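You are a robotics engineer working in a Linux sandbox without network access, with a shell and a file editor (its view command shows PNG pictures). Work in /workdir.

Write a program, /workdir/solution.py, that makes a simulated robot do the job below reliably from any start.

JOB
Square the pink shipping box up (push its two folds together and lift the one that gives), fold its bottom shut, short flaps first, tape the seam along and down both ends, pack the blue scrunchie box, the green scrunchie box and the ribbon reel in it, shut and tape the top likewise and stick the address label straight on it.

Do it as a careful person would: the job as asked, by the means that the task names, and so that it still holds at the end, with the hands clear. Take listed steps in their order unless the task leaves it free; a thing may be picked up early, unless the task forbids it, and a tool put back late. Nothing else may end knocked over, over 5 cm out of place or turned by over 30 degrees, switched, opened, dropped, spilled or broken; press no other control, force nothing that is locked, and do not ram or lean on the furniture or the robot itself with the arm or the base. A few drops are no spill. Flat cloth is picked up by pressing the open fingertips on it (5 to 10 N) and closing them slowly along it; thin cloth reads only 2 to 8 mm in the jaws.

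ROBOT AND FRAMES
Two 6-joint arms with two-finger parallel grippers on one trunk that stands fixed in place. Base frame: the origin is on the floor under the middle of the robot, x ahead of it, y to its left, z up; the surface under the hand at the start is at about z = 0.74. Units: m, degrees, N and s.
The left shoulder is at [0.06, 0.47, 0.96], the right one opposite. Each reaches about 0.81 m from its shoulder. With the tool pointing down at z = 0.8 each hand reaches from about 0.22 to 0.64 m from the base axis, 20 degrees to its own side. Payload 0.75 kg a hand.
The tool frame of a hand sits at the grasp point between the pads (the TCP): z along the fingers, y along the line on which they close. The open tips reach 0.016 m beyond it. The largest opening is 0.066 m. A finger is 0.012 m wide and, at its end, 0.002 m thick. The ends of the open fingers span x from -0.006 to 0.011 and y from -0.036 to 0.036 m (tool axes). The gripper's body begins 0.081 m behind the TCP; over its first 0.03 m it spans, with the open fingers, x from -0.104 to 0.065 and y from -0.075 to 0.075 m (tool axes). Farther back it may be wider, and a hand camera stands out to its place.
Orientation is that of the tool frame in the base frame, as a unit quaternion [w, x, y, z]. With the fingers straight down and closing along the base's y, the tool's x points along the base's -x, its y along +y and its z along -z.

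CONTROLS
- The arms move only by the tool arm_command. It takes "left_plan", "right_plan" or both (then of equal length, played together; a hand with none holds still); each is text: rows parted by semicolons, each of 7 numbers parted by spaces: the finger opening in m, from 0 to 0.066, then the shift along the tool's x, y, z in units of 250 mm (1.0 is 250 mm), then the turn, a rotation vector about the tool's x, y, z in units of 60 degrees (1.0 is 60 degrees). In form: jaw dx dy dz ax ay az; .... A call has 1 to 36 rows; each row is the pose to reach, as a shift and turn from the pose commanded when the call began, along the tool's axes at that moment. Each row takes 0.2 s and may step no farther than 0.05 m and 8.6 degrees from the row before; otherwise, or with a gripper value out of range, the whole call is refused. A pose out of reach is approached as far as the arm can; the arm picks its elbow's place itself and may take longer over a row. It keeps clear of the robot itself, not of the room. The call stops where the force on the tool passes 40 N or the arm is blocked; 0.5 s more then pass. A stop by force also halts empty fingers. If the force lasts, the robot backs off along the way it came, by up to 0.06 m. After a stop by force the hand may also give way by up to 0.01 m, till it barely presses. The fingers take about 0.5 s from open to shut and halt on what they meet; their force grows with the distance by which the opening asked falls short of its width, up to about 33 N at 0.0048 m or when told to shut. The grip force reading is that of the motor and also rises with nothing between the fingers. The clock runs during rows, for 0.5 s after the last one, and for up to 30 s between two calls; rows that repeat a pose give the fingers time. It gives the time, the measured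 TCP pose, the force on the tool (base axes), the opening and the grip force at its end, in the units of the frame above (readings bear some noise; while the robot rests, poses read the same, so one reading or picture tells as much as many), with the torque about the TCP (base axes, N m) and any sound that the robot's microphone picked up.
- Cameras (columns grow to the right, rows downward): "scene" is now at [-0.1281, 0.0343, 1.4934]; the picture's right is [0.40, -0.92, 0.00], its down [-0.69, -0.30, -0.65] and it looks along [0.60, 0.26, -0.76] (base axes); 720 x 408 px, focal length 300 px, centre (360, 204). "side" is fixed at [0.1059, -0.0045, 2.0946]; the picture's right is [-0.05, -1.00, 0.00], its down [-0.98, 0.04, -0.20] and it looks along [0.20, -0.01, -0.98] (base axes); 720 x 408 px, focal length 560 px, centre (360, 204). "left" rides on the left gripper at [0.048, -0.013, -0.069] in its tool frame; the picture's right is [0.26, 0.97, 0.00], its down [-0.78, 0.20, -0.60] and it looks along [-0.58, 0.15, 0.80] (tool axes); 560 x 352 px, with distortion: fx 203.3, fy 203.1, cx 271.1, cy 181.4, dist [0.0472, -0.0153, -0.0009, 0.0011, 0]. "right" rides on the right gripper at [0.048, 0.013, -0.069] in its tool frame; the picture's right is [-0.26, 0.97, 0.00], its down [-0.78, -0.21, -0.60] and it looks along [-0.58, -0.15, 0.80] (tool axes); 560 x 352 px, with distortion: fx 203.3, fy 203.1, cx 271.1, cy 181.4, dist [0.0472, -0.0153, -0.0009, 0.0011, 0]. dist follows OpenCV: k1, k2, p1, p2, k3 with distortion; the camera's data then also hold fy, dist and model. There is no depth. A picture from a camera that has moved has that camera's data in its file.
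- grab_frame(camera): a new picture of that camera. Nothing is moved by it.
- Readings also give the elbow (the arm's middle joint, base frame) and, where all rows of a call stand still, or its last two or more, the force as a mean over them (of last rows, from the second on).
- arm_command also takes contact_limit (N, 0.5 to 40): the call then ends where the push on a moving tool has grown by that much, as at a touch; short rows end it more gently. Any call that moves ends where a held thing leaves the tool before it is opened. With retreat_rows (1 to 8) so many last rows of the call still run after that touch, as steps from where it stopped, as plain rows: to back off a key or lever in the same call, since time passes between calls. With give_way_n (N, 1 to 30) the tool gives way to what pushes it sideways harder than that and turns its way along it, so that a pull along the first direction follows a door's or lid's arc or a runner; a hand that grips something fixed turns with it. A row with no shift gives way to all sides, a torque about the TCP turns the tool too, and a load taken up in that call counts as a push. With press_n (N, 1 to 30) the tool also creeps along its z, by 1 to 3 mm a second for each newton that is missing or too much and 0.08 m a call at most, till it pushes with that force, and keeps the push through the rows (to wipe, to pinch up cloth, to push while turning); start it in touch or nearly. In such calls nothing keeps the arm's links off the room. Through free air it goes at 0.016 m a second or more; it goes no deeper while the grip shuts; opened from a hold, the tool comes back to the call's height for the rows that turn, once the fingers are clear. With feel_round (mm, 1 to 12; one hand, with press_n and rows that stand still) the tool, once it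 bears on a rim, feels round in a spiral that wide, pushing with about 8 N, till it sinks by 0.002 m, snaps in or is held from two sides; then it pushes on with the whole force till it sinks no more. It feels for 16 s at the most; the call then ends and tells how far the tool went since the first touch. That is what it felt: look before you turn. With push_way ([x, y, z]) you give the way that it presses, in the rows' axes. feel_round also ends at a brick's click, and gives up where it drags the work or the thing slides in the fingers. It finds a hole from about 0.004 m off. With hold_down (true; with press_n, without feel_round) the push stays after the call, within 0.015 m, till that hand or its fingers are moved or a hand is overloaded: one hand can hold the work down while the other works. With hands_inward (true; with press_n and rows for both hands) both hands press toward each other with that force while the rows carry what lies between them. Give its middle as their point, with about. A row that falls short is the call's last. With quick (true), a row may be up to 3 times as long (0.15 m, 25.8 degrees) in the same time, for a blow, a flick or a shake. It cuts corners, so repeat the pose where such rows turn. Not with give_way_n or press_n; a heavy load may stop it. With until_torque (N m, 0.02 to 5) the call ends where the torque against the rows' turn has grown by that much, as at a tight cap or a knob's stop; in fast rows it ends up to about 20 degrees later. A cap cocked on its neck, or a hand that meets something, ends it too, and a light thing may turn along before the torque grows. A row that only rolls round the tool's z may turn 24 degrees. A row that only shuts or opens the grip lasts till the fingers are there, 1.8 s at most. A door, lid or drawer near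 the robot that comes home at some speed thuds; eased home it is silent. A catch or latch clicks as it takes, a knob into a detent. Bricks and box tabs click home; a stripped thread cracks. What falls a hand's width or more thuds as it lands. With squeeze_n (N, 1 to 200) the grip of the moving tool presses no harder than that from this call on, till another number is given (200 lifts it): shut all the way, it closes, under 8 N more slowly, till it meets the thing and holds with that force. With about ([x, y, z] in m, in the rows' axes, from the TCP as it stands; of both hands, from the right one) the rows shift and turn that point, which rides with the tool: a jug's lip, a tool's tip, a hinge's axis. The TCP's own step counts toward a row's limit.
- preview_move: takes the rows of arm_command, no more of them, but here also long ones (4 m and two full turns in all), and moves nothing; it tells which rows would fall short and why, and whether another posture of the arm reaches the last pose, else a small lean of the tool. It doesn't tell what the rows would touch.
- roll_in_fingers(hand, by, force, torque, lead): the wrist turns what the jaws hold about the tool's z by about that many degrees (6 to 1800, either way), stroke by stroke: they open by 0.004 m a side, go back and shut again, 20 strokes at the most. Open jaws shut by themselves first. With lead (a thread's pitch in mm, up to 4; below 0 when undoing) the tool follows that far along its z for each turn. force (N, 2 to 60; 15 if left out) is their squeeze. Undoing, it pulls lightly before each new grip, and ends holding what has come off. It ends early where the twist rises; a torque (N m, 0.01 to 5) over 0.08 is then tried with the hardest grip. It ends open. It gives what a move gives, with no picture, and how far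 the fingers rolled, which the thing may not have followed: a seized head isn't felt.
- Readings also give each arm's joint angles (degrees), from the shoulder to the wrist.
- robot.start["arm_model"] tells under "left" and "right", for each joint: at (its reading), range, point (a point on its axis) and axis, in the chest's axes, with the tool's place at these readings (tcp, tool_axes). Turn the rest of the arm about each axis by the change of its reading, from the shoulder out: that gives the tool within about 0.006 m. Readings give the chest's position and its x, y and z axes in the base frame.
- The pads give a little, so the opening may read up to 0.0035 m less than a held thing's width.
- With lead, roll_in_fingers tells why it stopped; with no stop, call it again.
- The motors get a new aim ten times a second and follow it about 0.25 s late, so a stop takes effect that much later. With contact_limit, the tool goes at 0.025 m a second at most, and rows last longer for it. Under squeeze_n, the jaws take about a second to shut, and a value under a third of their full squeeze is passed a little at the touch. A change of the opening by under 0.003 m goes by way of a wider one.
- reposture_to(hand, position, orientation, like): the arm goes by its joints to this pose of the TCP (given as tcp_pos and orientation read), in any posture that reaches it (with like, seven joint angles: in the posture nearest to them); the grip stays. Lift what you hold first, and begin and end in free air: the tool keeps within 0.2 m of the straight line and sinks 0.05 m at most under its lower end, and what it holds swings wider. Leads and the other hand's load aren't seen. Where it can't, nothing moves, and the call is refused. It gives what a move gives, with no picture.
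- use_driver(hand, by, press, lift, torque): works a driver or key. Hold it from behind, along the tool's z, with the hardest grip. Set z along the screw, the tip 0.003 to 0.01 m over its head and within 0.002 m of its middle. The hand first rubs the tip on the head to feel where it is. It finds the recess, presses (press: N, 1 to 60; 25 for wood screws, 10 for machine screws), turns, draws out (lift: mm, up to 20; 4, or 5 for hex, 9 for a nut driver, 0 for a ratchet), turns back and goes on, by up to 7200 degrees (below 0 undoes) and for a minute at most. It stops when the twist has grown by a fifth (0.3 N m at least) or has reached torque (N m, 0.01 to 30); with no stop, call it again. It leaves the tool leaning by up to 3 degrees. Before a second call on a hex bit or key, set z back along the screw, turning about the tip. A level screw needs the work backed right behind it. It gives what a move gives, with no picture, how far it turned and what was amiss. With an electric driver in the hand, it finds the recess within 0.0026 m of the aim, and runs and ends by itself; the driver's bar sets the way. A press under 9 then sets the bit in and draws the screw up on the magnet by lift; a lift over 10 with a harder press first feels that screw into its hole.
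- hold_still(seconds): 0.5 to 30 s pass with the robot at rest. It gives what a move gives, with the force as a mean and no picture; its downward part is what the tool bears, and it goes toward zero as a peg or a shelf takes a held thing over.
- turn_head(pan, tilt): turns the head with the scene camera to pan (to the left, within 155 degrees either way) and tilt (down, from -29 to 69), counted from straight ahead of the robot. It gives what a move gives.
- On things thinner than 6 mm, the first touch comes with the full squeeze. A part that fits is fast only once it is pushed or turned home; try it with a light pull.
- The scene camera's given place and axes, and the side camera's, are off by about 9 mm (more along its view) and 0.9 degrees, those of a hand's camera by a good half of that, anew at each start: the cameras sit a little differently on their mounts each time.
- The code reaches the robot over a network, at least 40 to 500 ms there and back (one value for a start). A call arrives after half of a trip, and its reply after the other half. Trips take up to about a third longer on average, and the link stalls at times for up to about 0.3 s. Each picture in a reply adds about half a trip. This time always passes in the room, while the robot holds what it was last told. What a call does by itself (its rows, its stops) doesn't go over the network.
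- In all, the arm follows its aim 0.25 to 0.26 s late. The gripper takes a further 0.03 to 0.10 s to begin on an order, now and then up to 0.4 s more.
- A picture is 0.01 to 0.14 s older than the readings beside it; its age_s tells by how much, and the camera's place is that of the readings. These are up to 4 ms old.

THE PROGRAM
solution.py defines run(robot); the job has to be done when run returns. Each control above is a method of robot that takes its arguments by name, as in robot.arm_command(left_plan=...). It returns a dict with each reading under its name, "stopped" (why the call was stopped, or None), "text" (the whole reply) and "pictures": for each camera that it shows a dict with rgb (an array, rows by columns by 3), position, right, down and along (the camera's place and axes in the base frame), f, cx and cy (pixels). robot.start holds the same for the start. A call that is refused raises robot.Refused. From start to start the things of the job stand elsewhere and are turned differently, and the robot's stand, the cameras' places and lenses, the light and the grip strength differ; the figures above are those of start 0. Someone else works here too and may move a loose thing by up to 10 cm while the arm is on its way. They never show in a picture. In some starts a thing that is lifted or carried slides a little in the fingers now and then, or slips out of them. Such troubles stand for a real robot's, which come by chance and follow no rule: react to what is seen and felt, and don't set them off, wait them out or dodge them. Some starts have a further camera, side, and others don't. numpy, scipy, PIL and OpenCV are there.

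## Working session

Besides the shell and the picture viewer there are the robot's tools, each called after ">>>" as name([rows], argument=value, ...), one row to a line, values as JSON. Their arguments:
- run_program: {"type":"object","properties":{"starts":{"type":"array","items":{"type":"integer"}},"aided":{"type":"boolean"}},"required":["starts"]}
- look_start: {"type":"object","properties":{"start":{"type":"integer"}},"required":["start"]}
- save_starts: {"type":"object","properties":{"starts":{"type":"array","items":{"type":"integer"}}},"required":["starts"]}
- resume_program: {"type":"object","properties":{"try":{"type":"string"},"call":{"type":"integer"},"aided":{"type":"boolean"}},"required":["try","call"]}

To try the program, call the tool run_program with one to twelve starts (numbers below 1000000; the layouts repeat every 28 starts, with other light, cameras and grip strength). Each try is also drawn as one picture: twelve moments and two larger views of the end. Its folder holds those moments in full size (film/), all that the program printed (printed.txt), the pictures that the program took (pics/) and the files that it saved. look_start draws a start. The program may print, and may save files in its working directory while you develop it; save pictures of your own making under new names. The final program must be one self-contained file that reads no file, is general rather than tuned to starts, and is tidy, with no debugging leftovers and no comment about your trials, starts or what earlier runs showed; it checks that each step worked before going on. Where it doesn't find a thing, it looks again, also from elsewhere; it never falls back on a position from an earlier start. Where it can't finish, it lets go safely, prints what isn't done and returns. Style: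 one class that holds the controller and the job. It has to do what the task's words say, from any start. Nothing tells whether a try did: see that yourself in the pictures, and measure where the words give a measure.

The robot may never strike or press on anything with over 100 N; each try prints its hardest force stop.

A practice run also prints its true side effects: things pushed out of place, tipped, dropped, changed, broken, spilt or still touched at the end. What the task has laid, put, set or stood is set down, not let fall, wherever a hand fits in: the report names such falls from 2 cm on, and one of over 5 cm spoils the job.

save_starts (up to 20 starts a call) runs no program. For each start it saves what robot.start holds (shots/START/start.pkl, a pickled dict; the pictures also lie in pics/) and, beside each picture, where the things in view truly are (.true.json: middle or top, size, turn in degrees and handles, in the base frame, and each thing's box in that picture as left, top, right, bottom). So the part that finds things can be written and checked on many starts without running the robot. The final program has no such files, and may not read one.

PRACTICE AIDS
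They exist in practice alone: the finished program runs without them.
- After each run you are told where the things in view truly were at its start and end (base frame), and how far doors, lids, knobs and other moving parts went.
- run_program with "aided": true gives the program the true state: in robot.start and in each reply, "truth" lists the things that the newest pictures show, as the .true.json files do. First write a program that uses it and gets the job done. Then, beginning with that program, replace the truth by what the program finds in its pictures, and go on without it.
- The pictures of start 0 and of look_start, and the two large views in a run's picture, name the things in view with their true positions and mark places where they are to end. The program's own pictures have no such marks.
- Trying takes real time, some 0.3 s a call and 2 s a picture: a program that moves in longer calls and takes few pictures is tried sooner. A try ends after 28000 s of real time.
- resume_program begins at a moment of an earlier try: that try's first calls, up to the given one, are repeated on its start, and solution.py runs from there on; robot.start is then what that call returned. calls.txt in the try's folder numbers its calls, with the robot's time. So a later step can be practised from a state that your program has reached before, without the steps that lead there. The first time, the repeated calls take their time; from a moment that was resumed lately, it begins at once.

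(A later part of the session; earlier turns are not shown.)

```bash
cd /workdir/dev; cat p4_items.py p5_open.py
```

```text
    # ------------------------------------------------------------------ the things to pack

    def item_grip(self, name, place, side, hold, tilt):
        """Pose of a hand that holds an item across, leans over toward the bearing side and tilts across that."""
        m, (lean, off) = heading(side), hold
        R = turned(tilt * m) @ tool(-cos(lean) * UP - sin(lean) * m, x=m)
        tip = vec(*place[:2], 0.753) if name == "reel" else vec(*place[:2], 0.76 - 0.00025 * abs(tilt)) - off * m
        return tip - R @ TIP, R

    def item_grips(self, hand, name, place, holds, least=0.004):
        """The grips (side, hold, tilt) with which a hand can take an item at a place, each after its merit, best first."""
        found = []
        for side, hold in product(range(0, 360, 30) if name == "reel" else (place[2], place[2] + 180), holds):
            for tilt in (0,) if name == "reel" else (0, -7, 7, -15, 15):
                p, R = self.item_grip(name, place, side, hold, tilt)
                room = self.fits(hand, [(p, R), (p + 0.06 * UP, R)], jaw=OPEN, ignore=(name, "table"), stretch=0.585)
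                if room > least:
                    twist = abs(self.posture(hand, p, R)[5])
                    found.append((min(room, 0.02) - 2e-5 * twist - 1e-3 * HOLDS.index(hold) - 3e-4 * abs(tilt), (side, hold, tilt)))
                if room > 0.012:
                    break
        return sorted(found, reverse=True)

    def in_the_way(self, name, place):
        """Whether an item lies where the box is worked on, or where the left hand cannot take it for packing."""
        corners = brick(*footprint(name, place)[0][:5], 0)
        return np.any((corners[:, 1] < 0.05) & (corners[:, 0] < 0.54)) or not self.item_grips("left", name, place, [PACKING])

    def free_spots(self, name, low):
        """Free places for an item on the table to the left of y = low, those that leave most room for others first."""
        near, left = self.edges
        spots = []
        for x, y, yaw in product(np.arange(near + 0.032, 0.5, 0.012), np.arange(low + 0.028, left - 0.025, 0.012),
                                 [0] if name == "reel" else (0, 90, 45, 135)):
            _, _, _, length, width, _ = footprint(name, vec(x, y, yaw))[0]
            rim = np.array([(u * length, v * width, 0) for u, v in product((-0.5, -0.25, 0, 0.25, 0.5), (-0.5, 0, 0.5))])
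            rim = vec(x, y, 0.745) + rim @ rz(yaw).T
            gap = min(gap_to(wall, rim).min() for other, walls in self.walls.items() if other not in (name, "table") for wall in walls)
            if gap > 0.015 and rim[:, 0].min() > near + 0.004 and low < rim[:, 1].min() and rim[:, 1].max() < left - 0.008:
                spots.append((rim[:, 0].max() - 0.6 * min(rim[:, 1].min(), low + 0.07) - 0.5 * min(gap, 0.04), x, y, yaw))
        return [vec(*spot[1:]) for spot in sorted(spots)]

    def plan_removal(self, name, low):
        """A hand, a grip, and a place left of y = low with the grip there; the right hand only brings an item nearer to the left."""
        was = self.things[name]
        settled = [other for other in ITEMS if other != name and other in self.things and not self.in_the_way(other, self.things[other])]
        hand = "left" if self.item_grips("left", name, was, HOLDS, -0.005) else "right"
        spots = self.free_spots(name, low if hand == "left" else -0.06)
        options = []
        for merit, grip in self.item_grips(hand, name, was, HOLDS, -0.005)[:3]:
            for spot in spots:
                ends = self.item_grips(hand, name, spot, grip[1:2])
                later = ends and self.item_grips("left", name, spot, [PACKING])
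                if later:
                    self.put_on_map(name, spot)
                    if not any(self.in_the_way(other, self.things[other]) for other in settled):
                        worth = min(merit, 0.006) + min(ends[0][0], later[0][0], 0.006) - 1e-4 * abs(later[0][1][2])
                        options.append((worth, -len(options), (hand, grip, spot, ends[0][1])))
                    self.put_on_map(name, was)
                    if options and options[-1][0] == min(merit, 0.006) + 0.006:
                        break
        return max(options)[2] if options else None

    def take_item(self, hand, name, grip):
        """Takes an item and lifts it a little."""
        seen = self.things[name]
        p, R = self.item_grip(name, seen, *grip)
        self.jaw[hand] = OPEN
        self.bring(**{hand: (p + 0.06 * UP, R)})
        if not self.confirm(name, self.look(hand)) or np.linalg.norm(self.things[name][:2] - seen[:2]) > 0.015:
            raise Failed(f"the {name} is no longer where it was")
        side = grip[0] + (0 if name == "reel" else wrap(self.things[name][2] - grip[0], 180))
        p, R = self.item_grip(name, self.things[name], side, *grip[1:])
        self.move(hand, p + 0.03 * UP, R, speed=0.08)
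        self.learn(hand)
        if not self.move(hand, p, speed=0.05) or self.short(hand)[2] > 0.005 or not self.clasp(hand, 0.03, 0.06):
            self.go(**{hand: [(None, None, OPEN)] * 2 + [(p + 0.06 * UP,)]})
            raise Failed(f"the fingers missed the {name}")
        level = self.item_grip(name, self.things[name], side, grip[1], 0)
        body = brick(*footprint(name, self.things[name])[0][:5], 0.034)
        self.carried[hand] = 0.04, TIP, (body - level[0]) @ level[1]
        del self.things[name], self.walls[name]
        self.carry(hand, name, 0.02, [(p + 0.05 * UP,)], speed=0.08)

    def remove(self, name, hand, grip, spot, end_grip):
        self.take_item(hand, name, grip)
        p, R = self.item_grip(name, spot, *end_grip)
        p = p + 0.0006 * abs(end_grip[2]) * UP
        self.bring(**{hand: (p + 0.05 * UP, R)})
        self.carry(hand, name, 0.02, [(p + 0.012 * UP,), (p + 0.0005 * UP,)], speed=0.05)
        self.grip(hand, OPEN)
        self.carried[hand] = None
        self.shift(hand, 0.06 * UP, speed=0.1)
        self.put_on_map(name, spot)
        if hand == "right":
            self.park(hand)

    def clear_table(self):
        """Moves the things to pack out of the way, to where the left hand can take them later."""
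        moved = set()
        for _ in range(6):
            names = [name for name in ITEMS if name not in moved and self.in_the_way(name, self.things[name])]
            names.sort(key=lambda name: (name == "reel", -self.things[name][1]))
            plans = ((name, self.plan_removal(name, low)) for low in (0.054, 0.03) for name in names)
            name, plan = next(((name, plan) for name, plan in plans if plan), (None, None))
            if not plan:
                return
            self.remove(name, *plan)
            if plan[0] == "left":
                moved.add(name)

    # ------------------------------------------------------------------ opening the box

    def fold_poses(self, flat, heights, gaps, angle=0.0):
        """Poses of the shut fingers at the flat box's folds, the right one raised on its arc by angle.
        They lean so that a corner of their tips bears on each crease: only there does a push open the box."""
        e, n = heading(flat[2]), heading(flat[2] + 90)
        c, corner = vec(*flat[:2], TABLE), vec(-0.002, 0, 0.016)
        lean, aside = np.interp(angle, (24, 48), (21, 28)), np.interp(flat[2], (-110, -75), (0.4, 0.1))
        left, right = tool(sin(lean) * e - cos(lean) * UP + aside * n, x=-e), tool(-sin(14) * e - cos(14) * UP, x=e)
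        arc = SHORT * ((cos(angle) - 1) * e + sin(angle) * UP)
        return ((c - (0.18 + gaps[0]) * e + (0.011 * sin(lean) + heights[0]) * UP - left @ corner, left),
                (c + (0.18 + gaps[1]) * e + arc + (0.011 * sin(14) + heights[1]) * UP - right @ corner, right))

    def flap_grip(self, place, slant):
        """Pose of the right hand on the upper near flap of the opened box, as it lies, and the pose before that."""
        e, n = heading(place[2]), heading(place[2] + 90)
        p = vec(*place[:2], TABLE + 0.008) + SHORT * (cos(place[3]) * e + sin(place[3]) * UP) - 0.105 * n
        R = tool(cos(28) * heading(place[2] + 90 + slant) - sin(28) * UP, y=UP)
        return (p - 0.036 / cos(slant) * heading(place[2] + 90 + slant) + 0.003 * UP, R), (p, R)

    def flap_slant(self, place):
        """The room for the right hand at the opened box's flap, and the best slant to come in at."""
        return max((min(self.fits("right", self.flap_grip(place, slant), jaw=0.055, ignore=("flat box", "table")), 0.02)
                    - 1e-4 * abs(slant - 58), slant) for slant in (58, 50, 42))

    def room_to_open(self, flat):
        """The least room that the hands have to open the flat box at this place and to take it up."""
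        poses = zip(HANDS, *(self.fold_poses(flat, (0, 0), (gap, gap)) for gap in (0.012, -0.008)))
        room = min(self.fits(hand, way, jaw=0, ignore=("flat box", "table"), stretch=0.57) for hand, *way in poses)
        front = flat[:2] - 0.075 * heading(flat[2])[:2]
        return room if room < -0.01 else min(room, self.flap_slant(vec(*front, flat[2], 27))[0])

    def flat_gap(self, flat):
        """How far the flat box at this place keeps from other things and from the table's ends."""
        rim = [(u, v, 0.0) for u in np.linspace(-0.18, 0.18, 19) for v in np.linspace(-0.123, 0.123, 13)]
        rim = vec(*flat[:2], 0.75) + np.array(rim) @ rz(flat[2]).T
        gaps = [gap_to(wall, rim).min() for name, walls in self.walls.items() if name not in ("flat box", "table") for wall in walls]
        return min(*gaps, self.leaflet + 0.01 - rim[:, 0].max(), flat[0] - self.edges[0] - 0.09)

    def pressing(self, hand, lean, flat, height):
        """Pose of shut fingers over that hand's end of the flat box."""
        along, top = (-0.15, 0.7473) if hand == "left" else (0.06, 0.7535)
        spot = vec(*flat[:2], top + height + 0.0055 * sin(lean)) + along * heading(flat[2])
        home = unit((SHOULDER[hand] - spot) * (1, 1, 0))
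        R = tool(-cos(lean) * UP - sin(lean) * home, x=home)
        return spot - R @ TIP, R, 0.0

    def flat_goal(self, yaws):
        """Where to slide the flat box so that both hands can work on it."""
        flat = self.things["flat box"]
        least = min(self.flat_gap(flat), 0.008)

        def merit(goal):
            gaps = [self.flat_gap(flat + part * (goal - flat)) - least for part in (0.3, 0.6)]
            crowding = min(self.flat_gap(goal) - 0.012, 0) + 0.5 * min(*gaps, 0)
            room = np.clip(self.room_to_open(goal), -0.05, 0.02) if crowding > -0.02 else -0.05
            return room + crowding - np.linalg.norm((goal - FLAT_PLACE) * (0.05, 0.05, 0.0004))

        return max((vec(*goal) for goal in product(np.arange(0.35, 0.45, 0.015), np.arange(-0.26, -0.05, 0.015), yaws)), key=merit)

    def slide_flat(self, leans, goal):
        """Slides the flat box under the fingertips of the hands whose leans are given."""
        def poses(*steps):
            flat = self.things["flat box"]
            return {h: [self.pressing(h, lean, flat + part * (goal - flat), height) for part, height in steps] for h, lean in leans.items()}

        self.jaw.update(dict.fromkeys(leans, 0.0))
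        self.bring(**{hand: way[0] for hand, way in poses((0, 0.05)).items()})
        if self.sees_flat(leans):
            self.go(**poses((0, 0.012), (0, -0.004), (0.33, -0.004), (0.67, -0.004), (1, -0.004), (1, 0.05)), speed=0.055)
            self.put_on_map("flat box", goal)
            if self.sees_flat(leans):
                return
        self.withdraw(*HANDS)
        self.survey("flat box")

    def sees_flat(self, hands):
        """Measures the flat box with these hands' cameras; true if it is about where it was thought to be."""
        was = self.things["flat box"]
        views = [self.look(hand) for hand in hands]
        place, _, agree = fit([(view, *THINGS["flat box"][4][0]) for view in views], was, (0.01, 0.01, 3), (24, 12, 6, 3, 2))
        if agree.mean() < 0.3 or np.linalg.norm(place[:2] - was[:2]) > 0.03:
            return False
        self.put_on_map("flat box", place)
        return True

    def place_flat(self):
        """Slides the flat box to where it is opened."""
        for _ in range(4):
            flat = self.things["flat box"]
            goal = self.flat_goal(FLAT_PLACE[2] + vec(0, -7, 7))
            if abs(flat[2] - goal[2]) < 6 and self.room_to_open(flat) > min(0.012, self.room_to_open(goal) - 0.004):
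                return
            leans = [lean for lean in (10, 20, 30, 40) if self.fits(
                "left", [self.pressing("left", lean, place, 0) for place in (flat, goal)], jaw=0, ignore=("flat box", "table")) > 0.004]
            if leans:
                self.slide_flat({"left": leans[0], "right": 0}, goal)
            else:
                self.slide_flat({"right": 0}, self.flat_goal([flat[2]]))

    def open_flat(self, attempt):
        """Pushes the flat box's folds together and lifts the one that gives, so far that the box stays open."""
        push, height = ((15, 0.005), (20, 0.0035), (22, 0.006))[attempt % 3]
        self.survey("flat box", *ITEMS, "gun")
        self.clear_table()
        self.place_flat()
        self.save("c")
        self.jaw.update(left=0.0, right=0.0)
        self.bring(*self.fold_poses(self.things["flat box"], (0.05, 0.05), (0.01, 0.01)))
        if not self.sees_flat(HANDS):
            raise Failed("the flat box is no longer where it was")
        flat = self.things["flat box"]
        e = heading(flat[2])
        self.both([self.fold_poses(flat, (over, over), (0.007, 0.009)) for over in (0.015, -0.005)], speed=0.04)
        heights = vec(-0.005, self.short("right")[2] - 0.005 + height)

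        def poses(gap, push, angle=0.0):
            left, right = self.fold_poses(flat, heights, (0.007, gap), angle)
            return (*left, 0.0, 0.6 * push * e), (*right, 0.0, -push * e)

        self.both([poses(0.009, 0), poses(0.005, 0)], speed=0.03)
        heights[1] -= self.short("right")[2]
        self.both([poses(-0.009, 0), poses(-0.009, push)], speed=0.03)
        before = self.span()
        self.note("pushed")
        gave = self.both([poses(-0.009, push, angle) for angle in range(3, 25, 3)], speed=0.02) and 0.005 < before - self.span() < 0.02
        self.note("lifted %.1f" % (1e3 * (before - self.span())))
        if not gave:
            self.both([poses(-0.009, 4), poses(0.009, 0)], speed=0.06)
            raise Failed("the flat box's fold does not give")
        self.both([poses(-0.009, 8, angle) for angle in (33, 48, 60, 68)], speed=0.1)
        self.wait(4)
        self.note("raised")
        p = self.aim("right")[0]
        self.go(left=(None, None, None, FREE), right=[(p + 0.016 * e + 0.006 * UP, None, None, FREE), (p + 0.06 * e + 0.06 * UP,)], speed=0.05)
        self.shift("left", 0.1 * UP - 0.015 * e)
        self.walls["flat box"] = [(*flat, 0.36, 0.246, 0.82)]
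        self.park(*HANDS)
        self.box = self.see_box(lying_carton, vec(*(flat[:2] - 0.075 * e[:2]), flat[2], 26), (0.015, 0.015, 4, 8))
        if self.box[3] < 15:
            raise Failed("the box has fallen flat again")

    def stand_up(self, attempt):
        """Takes the opened box by a bottom flap and stands it on its top flaps."""
        if attempt:
            self.box = self.see_box(lying_carton, self.box, (0.015, 0.015, 4, 4))
        slant = self.flap_slant(self.box)[1]
        before, _ = self.flap_grip(self.box, slant)
        self.jaw["right"] = 0.055
        self.bring(right=(before[0] + 0.06 * UP, before[1]))
        self.box = self.see_box(lying_carton, self.box, (0.01, 0.01, 3, 3), ("scene", "right"))
        before, (p, R) = self.flap_grip(self.box, slant)
        self.go(right=[before, (p, R)], speed=0.06)
        if not self.clasp("right", 0.001, 0.012):
            self.go(right=[(None, None, 0.055)] * 2 + [before], speed=0.06)
            raise Failed("the fingers missed the bottom flap")
        self.note("flap w%.1f" % (1e3 * self.width("right")))
        place = vec(*STANDING_PLACE, self.box[3])
        e, n = heading(place[2]), heading(place[2] + 90)
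        down = vec(*place[:2], TABLE + 0.226) + SHORT / 2 * heading(place[2] + place[3])
        hanging = tool(-cos(slant) * UP - sin(slant) * e, y=n)
        self.carry("right", "box", 0.001, [(p + 0.1 * UP,), (p + 0.16 * UP,), (down + 0.035 * UP, hanging)], speed=0.1, turn=25)
        self.note("hanging")
        self.carry("right", "box", 0.001, [(down - 0.003 * UP,)], speed=0.04)
        self.note("down")
        back = down - 0.06 * hanging[:, 2]
        self.go(right=[(None, None, 0.03)] * 2 + [(back,), (back + 0.05 * UP,)], speed=0.08)
        del self.things["flat box"], self.walls["flat box"]
        self.set_box(place)
        self.park("right")
        self.see_standing(doubt=1.5)
```

```bash
cd /workdir/dev; cat p6_box.py p7_tape.py
```

```text
    # ------------------------------------------------------------------ squaring, folding and turning the box

    def short_flap_grips(self, place, over=0.0):
        """Poses of both hands on the upright short flaps of the box as it stands upside down."""
        c, e, t = vec(*place[:2], 0.962 + over), heading(place[2]), heading(place[2] + place[3])
        lean = np.interp(place[3], (27, 100), (20, 0))
        return (c - LONG / 2 * e, tool(sin(lean) * t - cos(lean) * UP, x=-t)), (c + LONG / 2 * e, tool(-UP, x=-t))

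    def square(self, attempt):
        """Takes the box by its short flaps and bends its walls so far past square that they spring back to it."""
        if attempt:
            self.see_standing(doubt=2)
        self.jaw.update(left=0.03, right=0.03)
        self.bring(*self.short_flap_grips(self.box, 0.065))
        self.see_standing("scene", *HANDS)
        was = self.box
        self.both([self.short_flap_grips(was, over) for over in (0.05, 0)], speed=0.08)
        self.both([[(None, None, 0.0)] * 2] * 3)
        self.note("gripped %.1f %.1f" % (1e3 * self.width("left"), 1e3 * self.width("right")))
        if not all(0.001 < self.width(hand) < 0.008 for hand in HANDS):
            raise Failed("the fingers missed the short flaps")
        places = [vec(*(was[:3] + min(1, 1.5 * part) * (SQUARE_PLACE - was[:3])), was[3] + part * (148 - was[3])) for part in np.linspace(0, 1, 7)]
        bent = self.both([self.short_flap_grips(place) for place in places[1:]], turn=30)
        if bent:
            self.wait(2.5 + 8 * attempt)
            self.note("bent")
            self.set_box((*SQUARE_PLACE, 90))
            self.both([self.short_flap_grips((*SQUARE_PLACE, angle)) for angle in (120, 93)], turn=30)
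        self.both([[(None, None, 0.03)] * 2] * 3 + [[(self.aim(hand)[0] + 0.06 * UP,) for hand in HANDS]])
        self.see_standing("scene", *HANDS, doubt=2)
        if abs(self.box[3] - 90) > 5:
            raise Failed("the box is not square")

    def fold_short_flaps(self, seconds):
        """Bends both short flaps far into the box and holds them there, so that they stay down."""
        def poses(angle, radius, gap=0.0, push=0.0):
            c, e, n = self.frame()
            pair = []
            for inward in (e, -e):
                lean = np.interp(angle, (90, 150), (25, 8))
                R = tool(sin(lean) * inward - cos(lean) * UP, x=-n)
                along, out = cos(angle) * UP + sin(angle) * inward, sin(angle) * UP - cos(angle) * inward
                tip = c - CARD * UP - 0.104 * inward + radius * along + (0.005 + gap) * out
                pair.append((tip - R @ TIP, R, 0.0, -push * out))
            return pair

        self.jaw.update(left=0.0, right=0.0)
        self.bring(*poses(0, 0.115, 0.02))
        self.both([poses(0, 0.095, 0.018), poses(0, 0.045, 0.014), poses(0, 0.045)])
        angles = np.linspace(18, 134 if self.upright else 143, 8)
        folded = self.both([poses(angle, np.interp(angle, (90, 143), (0.045, 0.04)), 0, 4) for angle in angles], speed=0.1)
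        self.note("bent")
        if folded:
            self.wait(seconds)
            self.both([poses(110, 0.045), poses(85, 0.045), poses(70, 0.045, 0.02)], speed=0.1)
        self.flaps = (0, 80, 0, 80)
        e = self.frame()[1]
        self.go(**{hand: (self.aim(hand)[0] + 0.06 * UP + 0.05 * MIRROR[hand] * e, None, None, FREE) for hand in HANDS})
        self.note("short flaps")
        if not folded:
            raise Failed("the short flaps do not fold")

    def long_flap_grip(self, side, angle, back=0.0):
        """Pose of the left hand on the end of the far (side 1) or near (-1) long flap, folded in by angle."""
        c, e, n = self.frame()
        out = cos(angle) * UP - side * sin(angle) * n
        R = tool(cos(20) * e - sin(20) * out, x=-out)
        return c + side * SHORT / 2 * n - 0.085 * e + 0.048 * out - back * R[:, 2] - 0.002 * UP, R

    def take_long_flap(self, side):
        self.go(left=[(*self.long_flap_grip(side, 0, 0.05), 0.03), self.long_flap_grip(side, 0)], speed=0.08)
        if not self.clasp("left", 0.001, 0.008):
            raise Failed("the fingers missed a long flap")

    def turn_long_flap(self, side):
        """Folds the held flap most of the way; if it jams, takes it back."""
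        for angles in ((15, 30), (45, 60, 73)):
            if not self.go(left=[self.long_flap_grip(side, angle) for angle in angles], turn=25) or np.linalg.norm(self.short("left")) > 0.02:
                self.note("jam")
                self.go(left=[self.long_flap_grip(side, 0)], turn=25)
                raise Failed("a long flap jams")
            self.note("long %d w%.1f" % (angles[-1], 1e3 * self.width("left")))

    def shut(self, attempt):
        """Folds the short flaps, then the long ones, and leaves the left hand holding them down."""
        if attempt:
            self.see_standing(doubt=2)
        self.fold_short_flaps(24 if self.upright or attempt else 16)
        self.save("g%d" % self.upright)
        p, R = self.long_flap_grip(1, 0, 0.07)
        self.park("right")
        self.jaw.update(left=0.03, right=OPEN)
        self.bring(left=(p + 0.03 * UP, R), raised=True)
        self.see_standing()
        self.take_long_flap(1)
        self.set_box((*TAPING_PLACE, self.box[3]))
        self.carry("left", "box", 0.001, [self.long_flap_grip(1, 0)], speed=0.06, turn=15)
        c, e, n = self.frame()
        level = tool(-UP, x=n)
        self.bring(right=(c + 0.05 * n + 0.14 * UP, level))
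        self.see_standing("scene", "right")
        c, e, n = self.frame()
        spot = c - 0.035 * n - level @ TIP
        self.go(right=[(spot + 0.11 * UP,), (spot + 0.04 * UP,)], speed=0.1)
        self.learn("right")
        self.go(right=[(spot - self.short("right") * (1, 1, 0) - 0.009 * UP,)], speed=0.05)
        self.note("pressed")
        self.turn_long_flap(1)
        beyond = spot + 0.04 * e + 0.065 * n
        self.go(right=[(spot + 0.045 * UP,), (beyond + 0.045 * UP,), (beyond + 0.02 * UP,)], speed=0.1)
        self.go(left=[(None, None, 0.012)] * 2 + [self.long_flap_grip(1, 73, 0.06)], speed=0.1)
        self.go(left=[(*self.long_flap_grip(-1, 0, 0.07), 0.03)], right=[(beyond - 0.001 * UP,)])
        self.take_long_flap(-1)
        self.turn_long_flap(-1)
        self.wait(4)
        self.go(left=[self.long_flap_grip(-1, 57), self.long_flap_grip(-1, 40), (None, None, 0.016), (None, None, 0.016),
                      self.long_flap_grip(-1, 40, 0.06)], turn=30)
        hold, slant = self.seam_hold()
        self.go(left=[(hold - 0.07 * e - 0.025 * n + 0.075 * UP, slant, OPEN), (hold - 0.025 * n + 0.07 * UP,)])
        self.go(left=[(hold - 0.014 * n + 0.04 * UP,), (hold + 0.012 * UP,), (hold,), (hold, None, None, -10 * UP)], speed=0.06)
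        self.go(right=[(beyond + 0.04 * UP,), (beyond + 0.08 * UP + 0.05 * e - 0.03 * n, tool(-UP, x=n + 0.6 * e))])
        self.note("held")
        self.flaps = (90,) * 4
        self.set_box(self.box)
        if abs(self.short("left")[2]) > 0.012:
            raise Failed("the long flaps do not lie shut")

    def seam_hold(self):
        """Pose of the open left hand with a fingertip on each shut long flap."""
        c, e, _ = self.frame()
        R = tool(cos(20) * e - sin(20) * UP, x=-UP)
        return c - 0.06 * e + 0.007 * UP - R @ TIP, R

    def turn_over(self, attempt):
        """Takes the box between both hands by its ends and stands it on its taped bottom."""
        def poses(middle, yaw, roll, gap=-0.002, push=11):
            e, down = heading(yaw), sin(roll) * heading(yaw + 90) - cos(roll) * UP
            pitch = (28 if roll < 90 else 40) * cos(roll)
            axes = [tool(cos(pitch) * inward + sin(pitch) * down, x=down) for inward in (e, -e)]
            return [(middle - (END + 0.0055 * abs(sin(pitch)) + gap) * inward - R @ TIP, R, OPEN, push * inward) for inward, R in zip((e, -e), axes)]

        def carry(way, **options):
            if not self.both(way, **options) or self.span() < LONG - 0.006:
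                raise Failed("the box did not stay between the hands")
            self.note("carried %.0f" % (1e3 * self.span()))

        self.see_standing()
        self.jaw.update(dict.fromkeys(HANDS, OPEN))
        self.bring(*poses(self.frame()[0] - 0.02 * UP, self.box[2], 0, 0.05, 0), raised=True)
        self.see_standing()
        start, yaw = self.frame()[0] - 0.062 * UP, self.box[2]
        self.both([poses(start, yaw, 0, gap, 0) for gap in (0.03, 0.012)], speed=0.08)
        self.learn(*HANDS)
        carry([poses(start, yaw, 0, 0, 0), poses(start, yaw, 0), poses(start + 0.02 * UP, yaw, 0)], speed=0.04)
        high, end = vec(0.36, -0.12, 0.92), vec(*PACKING_PLACE[:2], TABLE + 0.065)
        carry([poses(high, -80, roll) for roll in range(0, 181, 10)] + [poses(end + 0.025 * UP, PACKING_PLACE[2], 180)], speed=0.08, turn=30)
        carry([poses(end - 0.003 * UP, PACKING_PLACE[2], 180)], speed=0.03)
        self.both([poses(end + over * UP, PACKING_PLACE[2], 180, gap, 0) for over, gap in ((0, 0.003), (0, 0.02), (0.08, 0.06))], speed=0.06)
        self.upright, self.flaps = True, (0, 0, 0, 0)
        self.set_box((*PACKING_PLACE, self.box[3]))
        self.park(*HANDS)
        self.see_standing(doubt=1.5)

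    # ------------------------------------------------------------------ taping

    def gun_grip_at(self, place):
        """Pose of the right hand on the handle of a gun that lies at this place."""
        u = heading(place[2])
        return vec(*place[:2], 0) + rz(place[2]) @ GUN_GRIP, tool(cos(55) * u - sin(55) * UP, x=-u)

    def take_gun(self, attempt):
        if attempt:
            self.survey("gun", hands=["right"])
        seen = self.things["gun"]
        p, R = self.gun_grip_at(seen)
        self.jaw["right"] = 0.05
        self.bring(right=(p - 0.06 * R[:, 2] + 0.06 * UP, R @ ry(-10)), raised=True)
        if not self.confirm("gun", self.look("right")) or np.linalg.norm(self.things["gun"][:2] - seen[:2]) > 0.02:
            raise Failed("the tape gun is no longer where it was")
        self.err("gun")
        place = self.things["gun"]
        p, R = self.gun_grip_at(place)
        self.move("right", p - 0.045 * R[:, 2], R, speed=0.1)
        self.learn("right")
        if not self.move("right", p, speed=0.06) or not self.clasp("right", 0.019, 0.025):
            raise Failed("the fingers missed the tape gun's handle")
        self.gun_place, self.gun_axes = place, R.T @ rz(place[2]) @ ry(3)
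        body = np.vstack([*gun_handle((0, 0, 0)), gun_roll((0, 0, 0))[0][::3], ROLLER + 0.027 * UP, ROLLER - 0.027 * UP])
        self.carried["right"] = 0.3, self.gun_axes @ vec(0.07, 0.015, 0), (body - GUN_GRIP) @ self.gun_axes.T
        self.contact["right"] = self.gun_axes @ (ROLLER - GUN_GRIP)
        del self.walls["gun"]
        self.carry("right", "tape gun", 0.015, [(p + 0.02 * UP,), (p + 0.12 * UP, R @ ry(-20))], speed=0.08)

    def return_gun(self):
        p, R = self.gun_grip_at(self.gun_place)
        self.bring(right=(p + 0.12 * UP, R @ ry(-20)), raised=True)
        self.go(right=[(p + 0.02 * UP, R), (p + 0.001 * UP,)], speed=0.06)
        self.carried["right"], self.contact["right"] = None, TIP
        self.grip("right", 0.05)
        self.go(right=[(p - 0.05 * R[:, 2],), (p - 0.06 * R[:, 2] + 0.1 * UP, R @ ry(-15))])
        self.put_on_map("gun", self.gun_place)

    def gun_pose(self, along, height, lean, against=0.0, down=0.0):
        """Way point of the right hand that has the roller's middle this far along the seam and over the flaps,
        and pushes with it along the seam and down. The gun is turned off square only as far as the arm needs."""
        c, e, n = self.frame()
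        square = np.column_stack([sin(lean) * e - cos(lean) * UP, cos(lean) * e + sin(lean) * UP, -n]) @ self.gun_axes.T
        for turn in range(10):
            R = rz(-turn * np.sign(along)) @ square
            p = c + along * e + (0.003 + height) * UP - R @ self.contact["right"]
            q = inverse("right", p, R, vec(0, 0, 0, 0, -1e6, 0))
            if q is not None and q[2] > 28 and q[3] > 0 and within_limits(q - self.offset["right"], 2):
                break
        return p, R, None, against * e - down * UP

    def see_held_gun(self):
        """Measures how the gun sits in the hand."""
        view, (p, R) = self.look("scene"), self.here("right")

        def placed(points, slip):
            return p + slip[3:] + (points - GUN_GRIP + vec(slip[1], 0, slip[2])) @ (R @ self.gun_axes @ ry(slip[0])).T

        terms = [(view, hue, lambda slip, shape=shape: [placed(shape((0, 0, 0))[0], slip)]) for hue, shape in THINGS["gun"][4]]
        slip, _, agree = fit(terms, np.zeros(6), (4, 0.004, 0.003, 0.003, 0.003, 0.003), (10, 6, 3, 2))
        self.gun_note(slip, agree, placed)
        if agree.mean() > 0.3:
            self.contact["right"] = (placed(ROLLER, slip) - p) @ R
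            self.gun_axes = self.gun_axes @ ry(slip[0])

    def roll(self, *spots, speed=0.035):
        """Takes the roller through these spots (see gun_pose); gives how often tape was heard to come off."""
        self.heard = []
        self.carry("right", "tape gun", 0.015, [self.gun_pose(*spot) for spot in spots], speed=speed, turn=15)
        self.roll_note()
        return self.heard.count("rip")

    def lay_tape(self, attempt):
        """With the left hand holding the flaps: rolls tape up the right end, along the seam and down the left end."""
        wall, top, push = END + 0.009, 0.009, 9 + 2 * attempt
        self.bring(right=self.gun_pose(END + 0.03, 0.055, 7), raised=True)
        self.see_held_gun()
        self.go(left=(None, None, None, -22 * UP))
        self.see_standing()
        self.save("t%d" % self.upright)
        self.roll((wall + 0.022, 0.03, 7), (wall + 0.016, -0.05, 7), speed=0.08)
        self.learn("right")
        self.roll((wall, -0.05, 7), (wall, -0.05, 7, -push))
        self.roll((wall, -0.002, 7, -push))
        self.roll((END + 0.004, 0.016, 8), (END - 0.008, 0.015, 10), (END - 0.01, top, 13, 0, 9), (0.024, top, 20, 0, 9))
        c, e, n = self.frame()
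        slant = tool(0.65 * e - 0.55 * n - 0.52 * UP, x=-UP)
        spot = c - 0.05 * e + 0.056 * n + 0.003 * UP - slant @ TIP
        self.shift("left", 0.04 * UP)
        self.go(left=[(spot + 0.035 * UP, slant, 0.0)])
        self.go(left=[(spot + 0.012 * UP,), (spot,), (spot, None, None, -20 * UP)], speed=0.05)
        self.see_standing()
        self.roll((-0.05, top, 24, 0, 9), (-END + 0.01, top, 40, 0, 8), (-END - 0.012, top, 42, 0, 4), (-END - 0.03, 0.002, 45))
        self.roll((-END - 0.025, -0.003, 50), (-wall, -0.004, 50), (-wall, -0.004, 50, push))
        self.roll((-wall, -0.028, 58, push), (-wall, -0.053, 62, push))
        self.roll((-wall, -0.053, 62), (-END - 0.03, -0.05, 52), (-END - 0.04, -0.03, 35), (-END - 0.035, 0.04, 20))
        self.roll((0, 0.06, 20), (0.1, 0.06, 10), speed=0.08)
        self.shift("left", 0.06 * UP)

    def tape_missing(self):
        """The parts of the box on which the cameras see no tape where it should be."""
        c, e, n = self.frame()
        self.jaw.update(dict.fromkeys(HANDS, OPEN))
        self.bring(*[(c - 0.18 * inward + 0.085 * UP, tool(cos(70) * inward - sin(70) * UP, x=-inward)) for inward in (e, -e)])
        views = {hand: self.look(hand) for hand in HANDS}
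        self.park(*HANDS)
        self.see_standing()
        c, e, n = self.frame()
        parts = {"seam": (self.look("scene"), [c + along * e + 0.004 * UP for along in np.linspace(-0.09, 0.09, 19)])}
        for hand in HANDS:
            parts[hand + " end"] = views[hand], [c + MIRROR[hand] * END * e - down * UP for down in np.linspace(0.012, 0.032, 5)]
        self.tape_note(parts)
        return [name for name, (view, line) in parts.items()
                if view.share(amber, np.array([[spot + across * n for across in (-0.005, 0, 0.005)] for spot in line])).mean() < 0.8]

    def tape(self, attempt):
        """Tapes the shut flaps and puts the gun back."""
        if attempt:
            self.see_standing()
            hold, slant = self.seam_hold()
            self.jaw["left"] = OPEN
            self.bring(left=(hold + 0.07 * UP, slant), raised=True)
            self.go(left=[(hold + 0.012 * UP,), (hold,), (hold, None, None, -10 * UP)], speed=0.06)
        self.persist(self.take_gun, ["right"])
        try:
            self.lay_tape(attempt)
        finally:
            self.return_gun()
        missing = self.tape_missing()
        if missing:
            raise Failed("no tape is seen on the " + " and the ".join(missing))
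```

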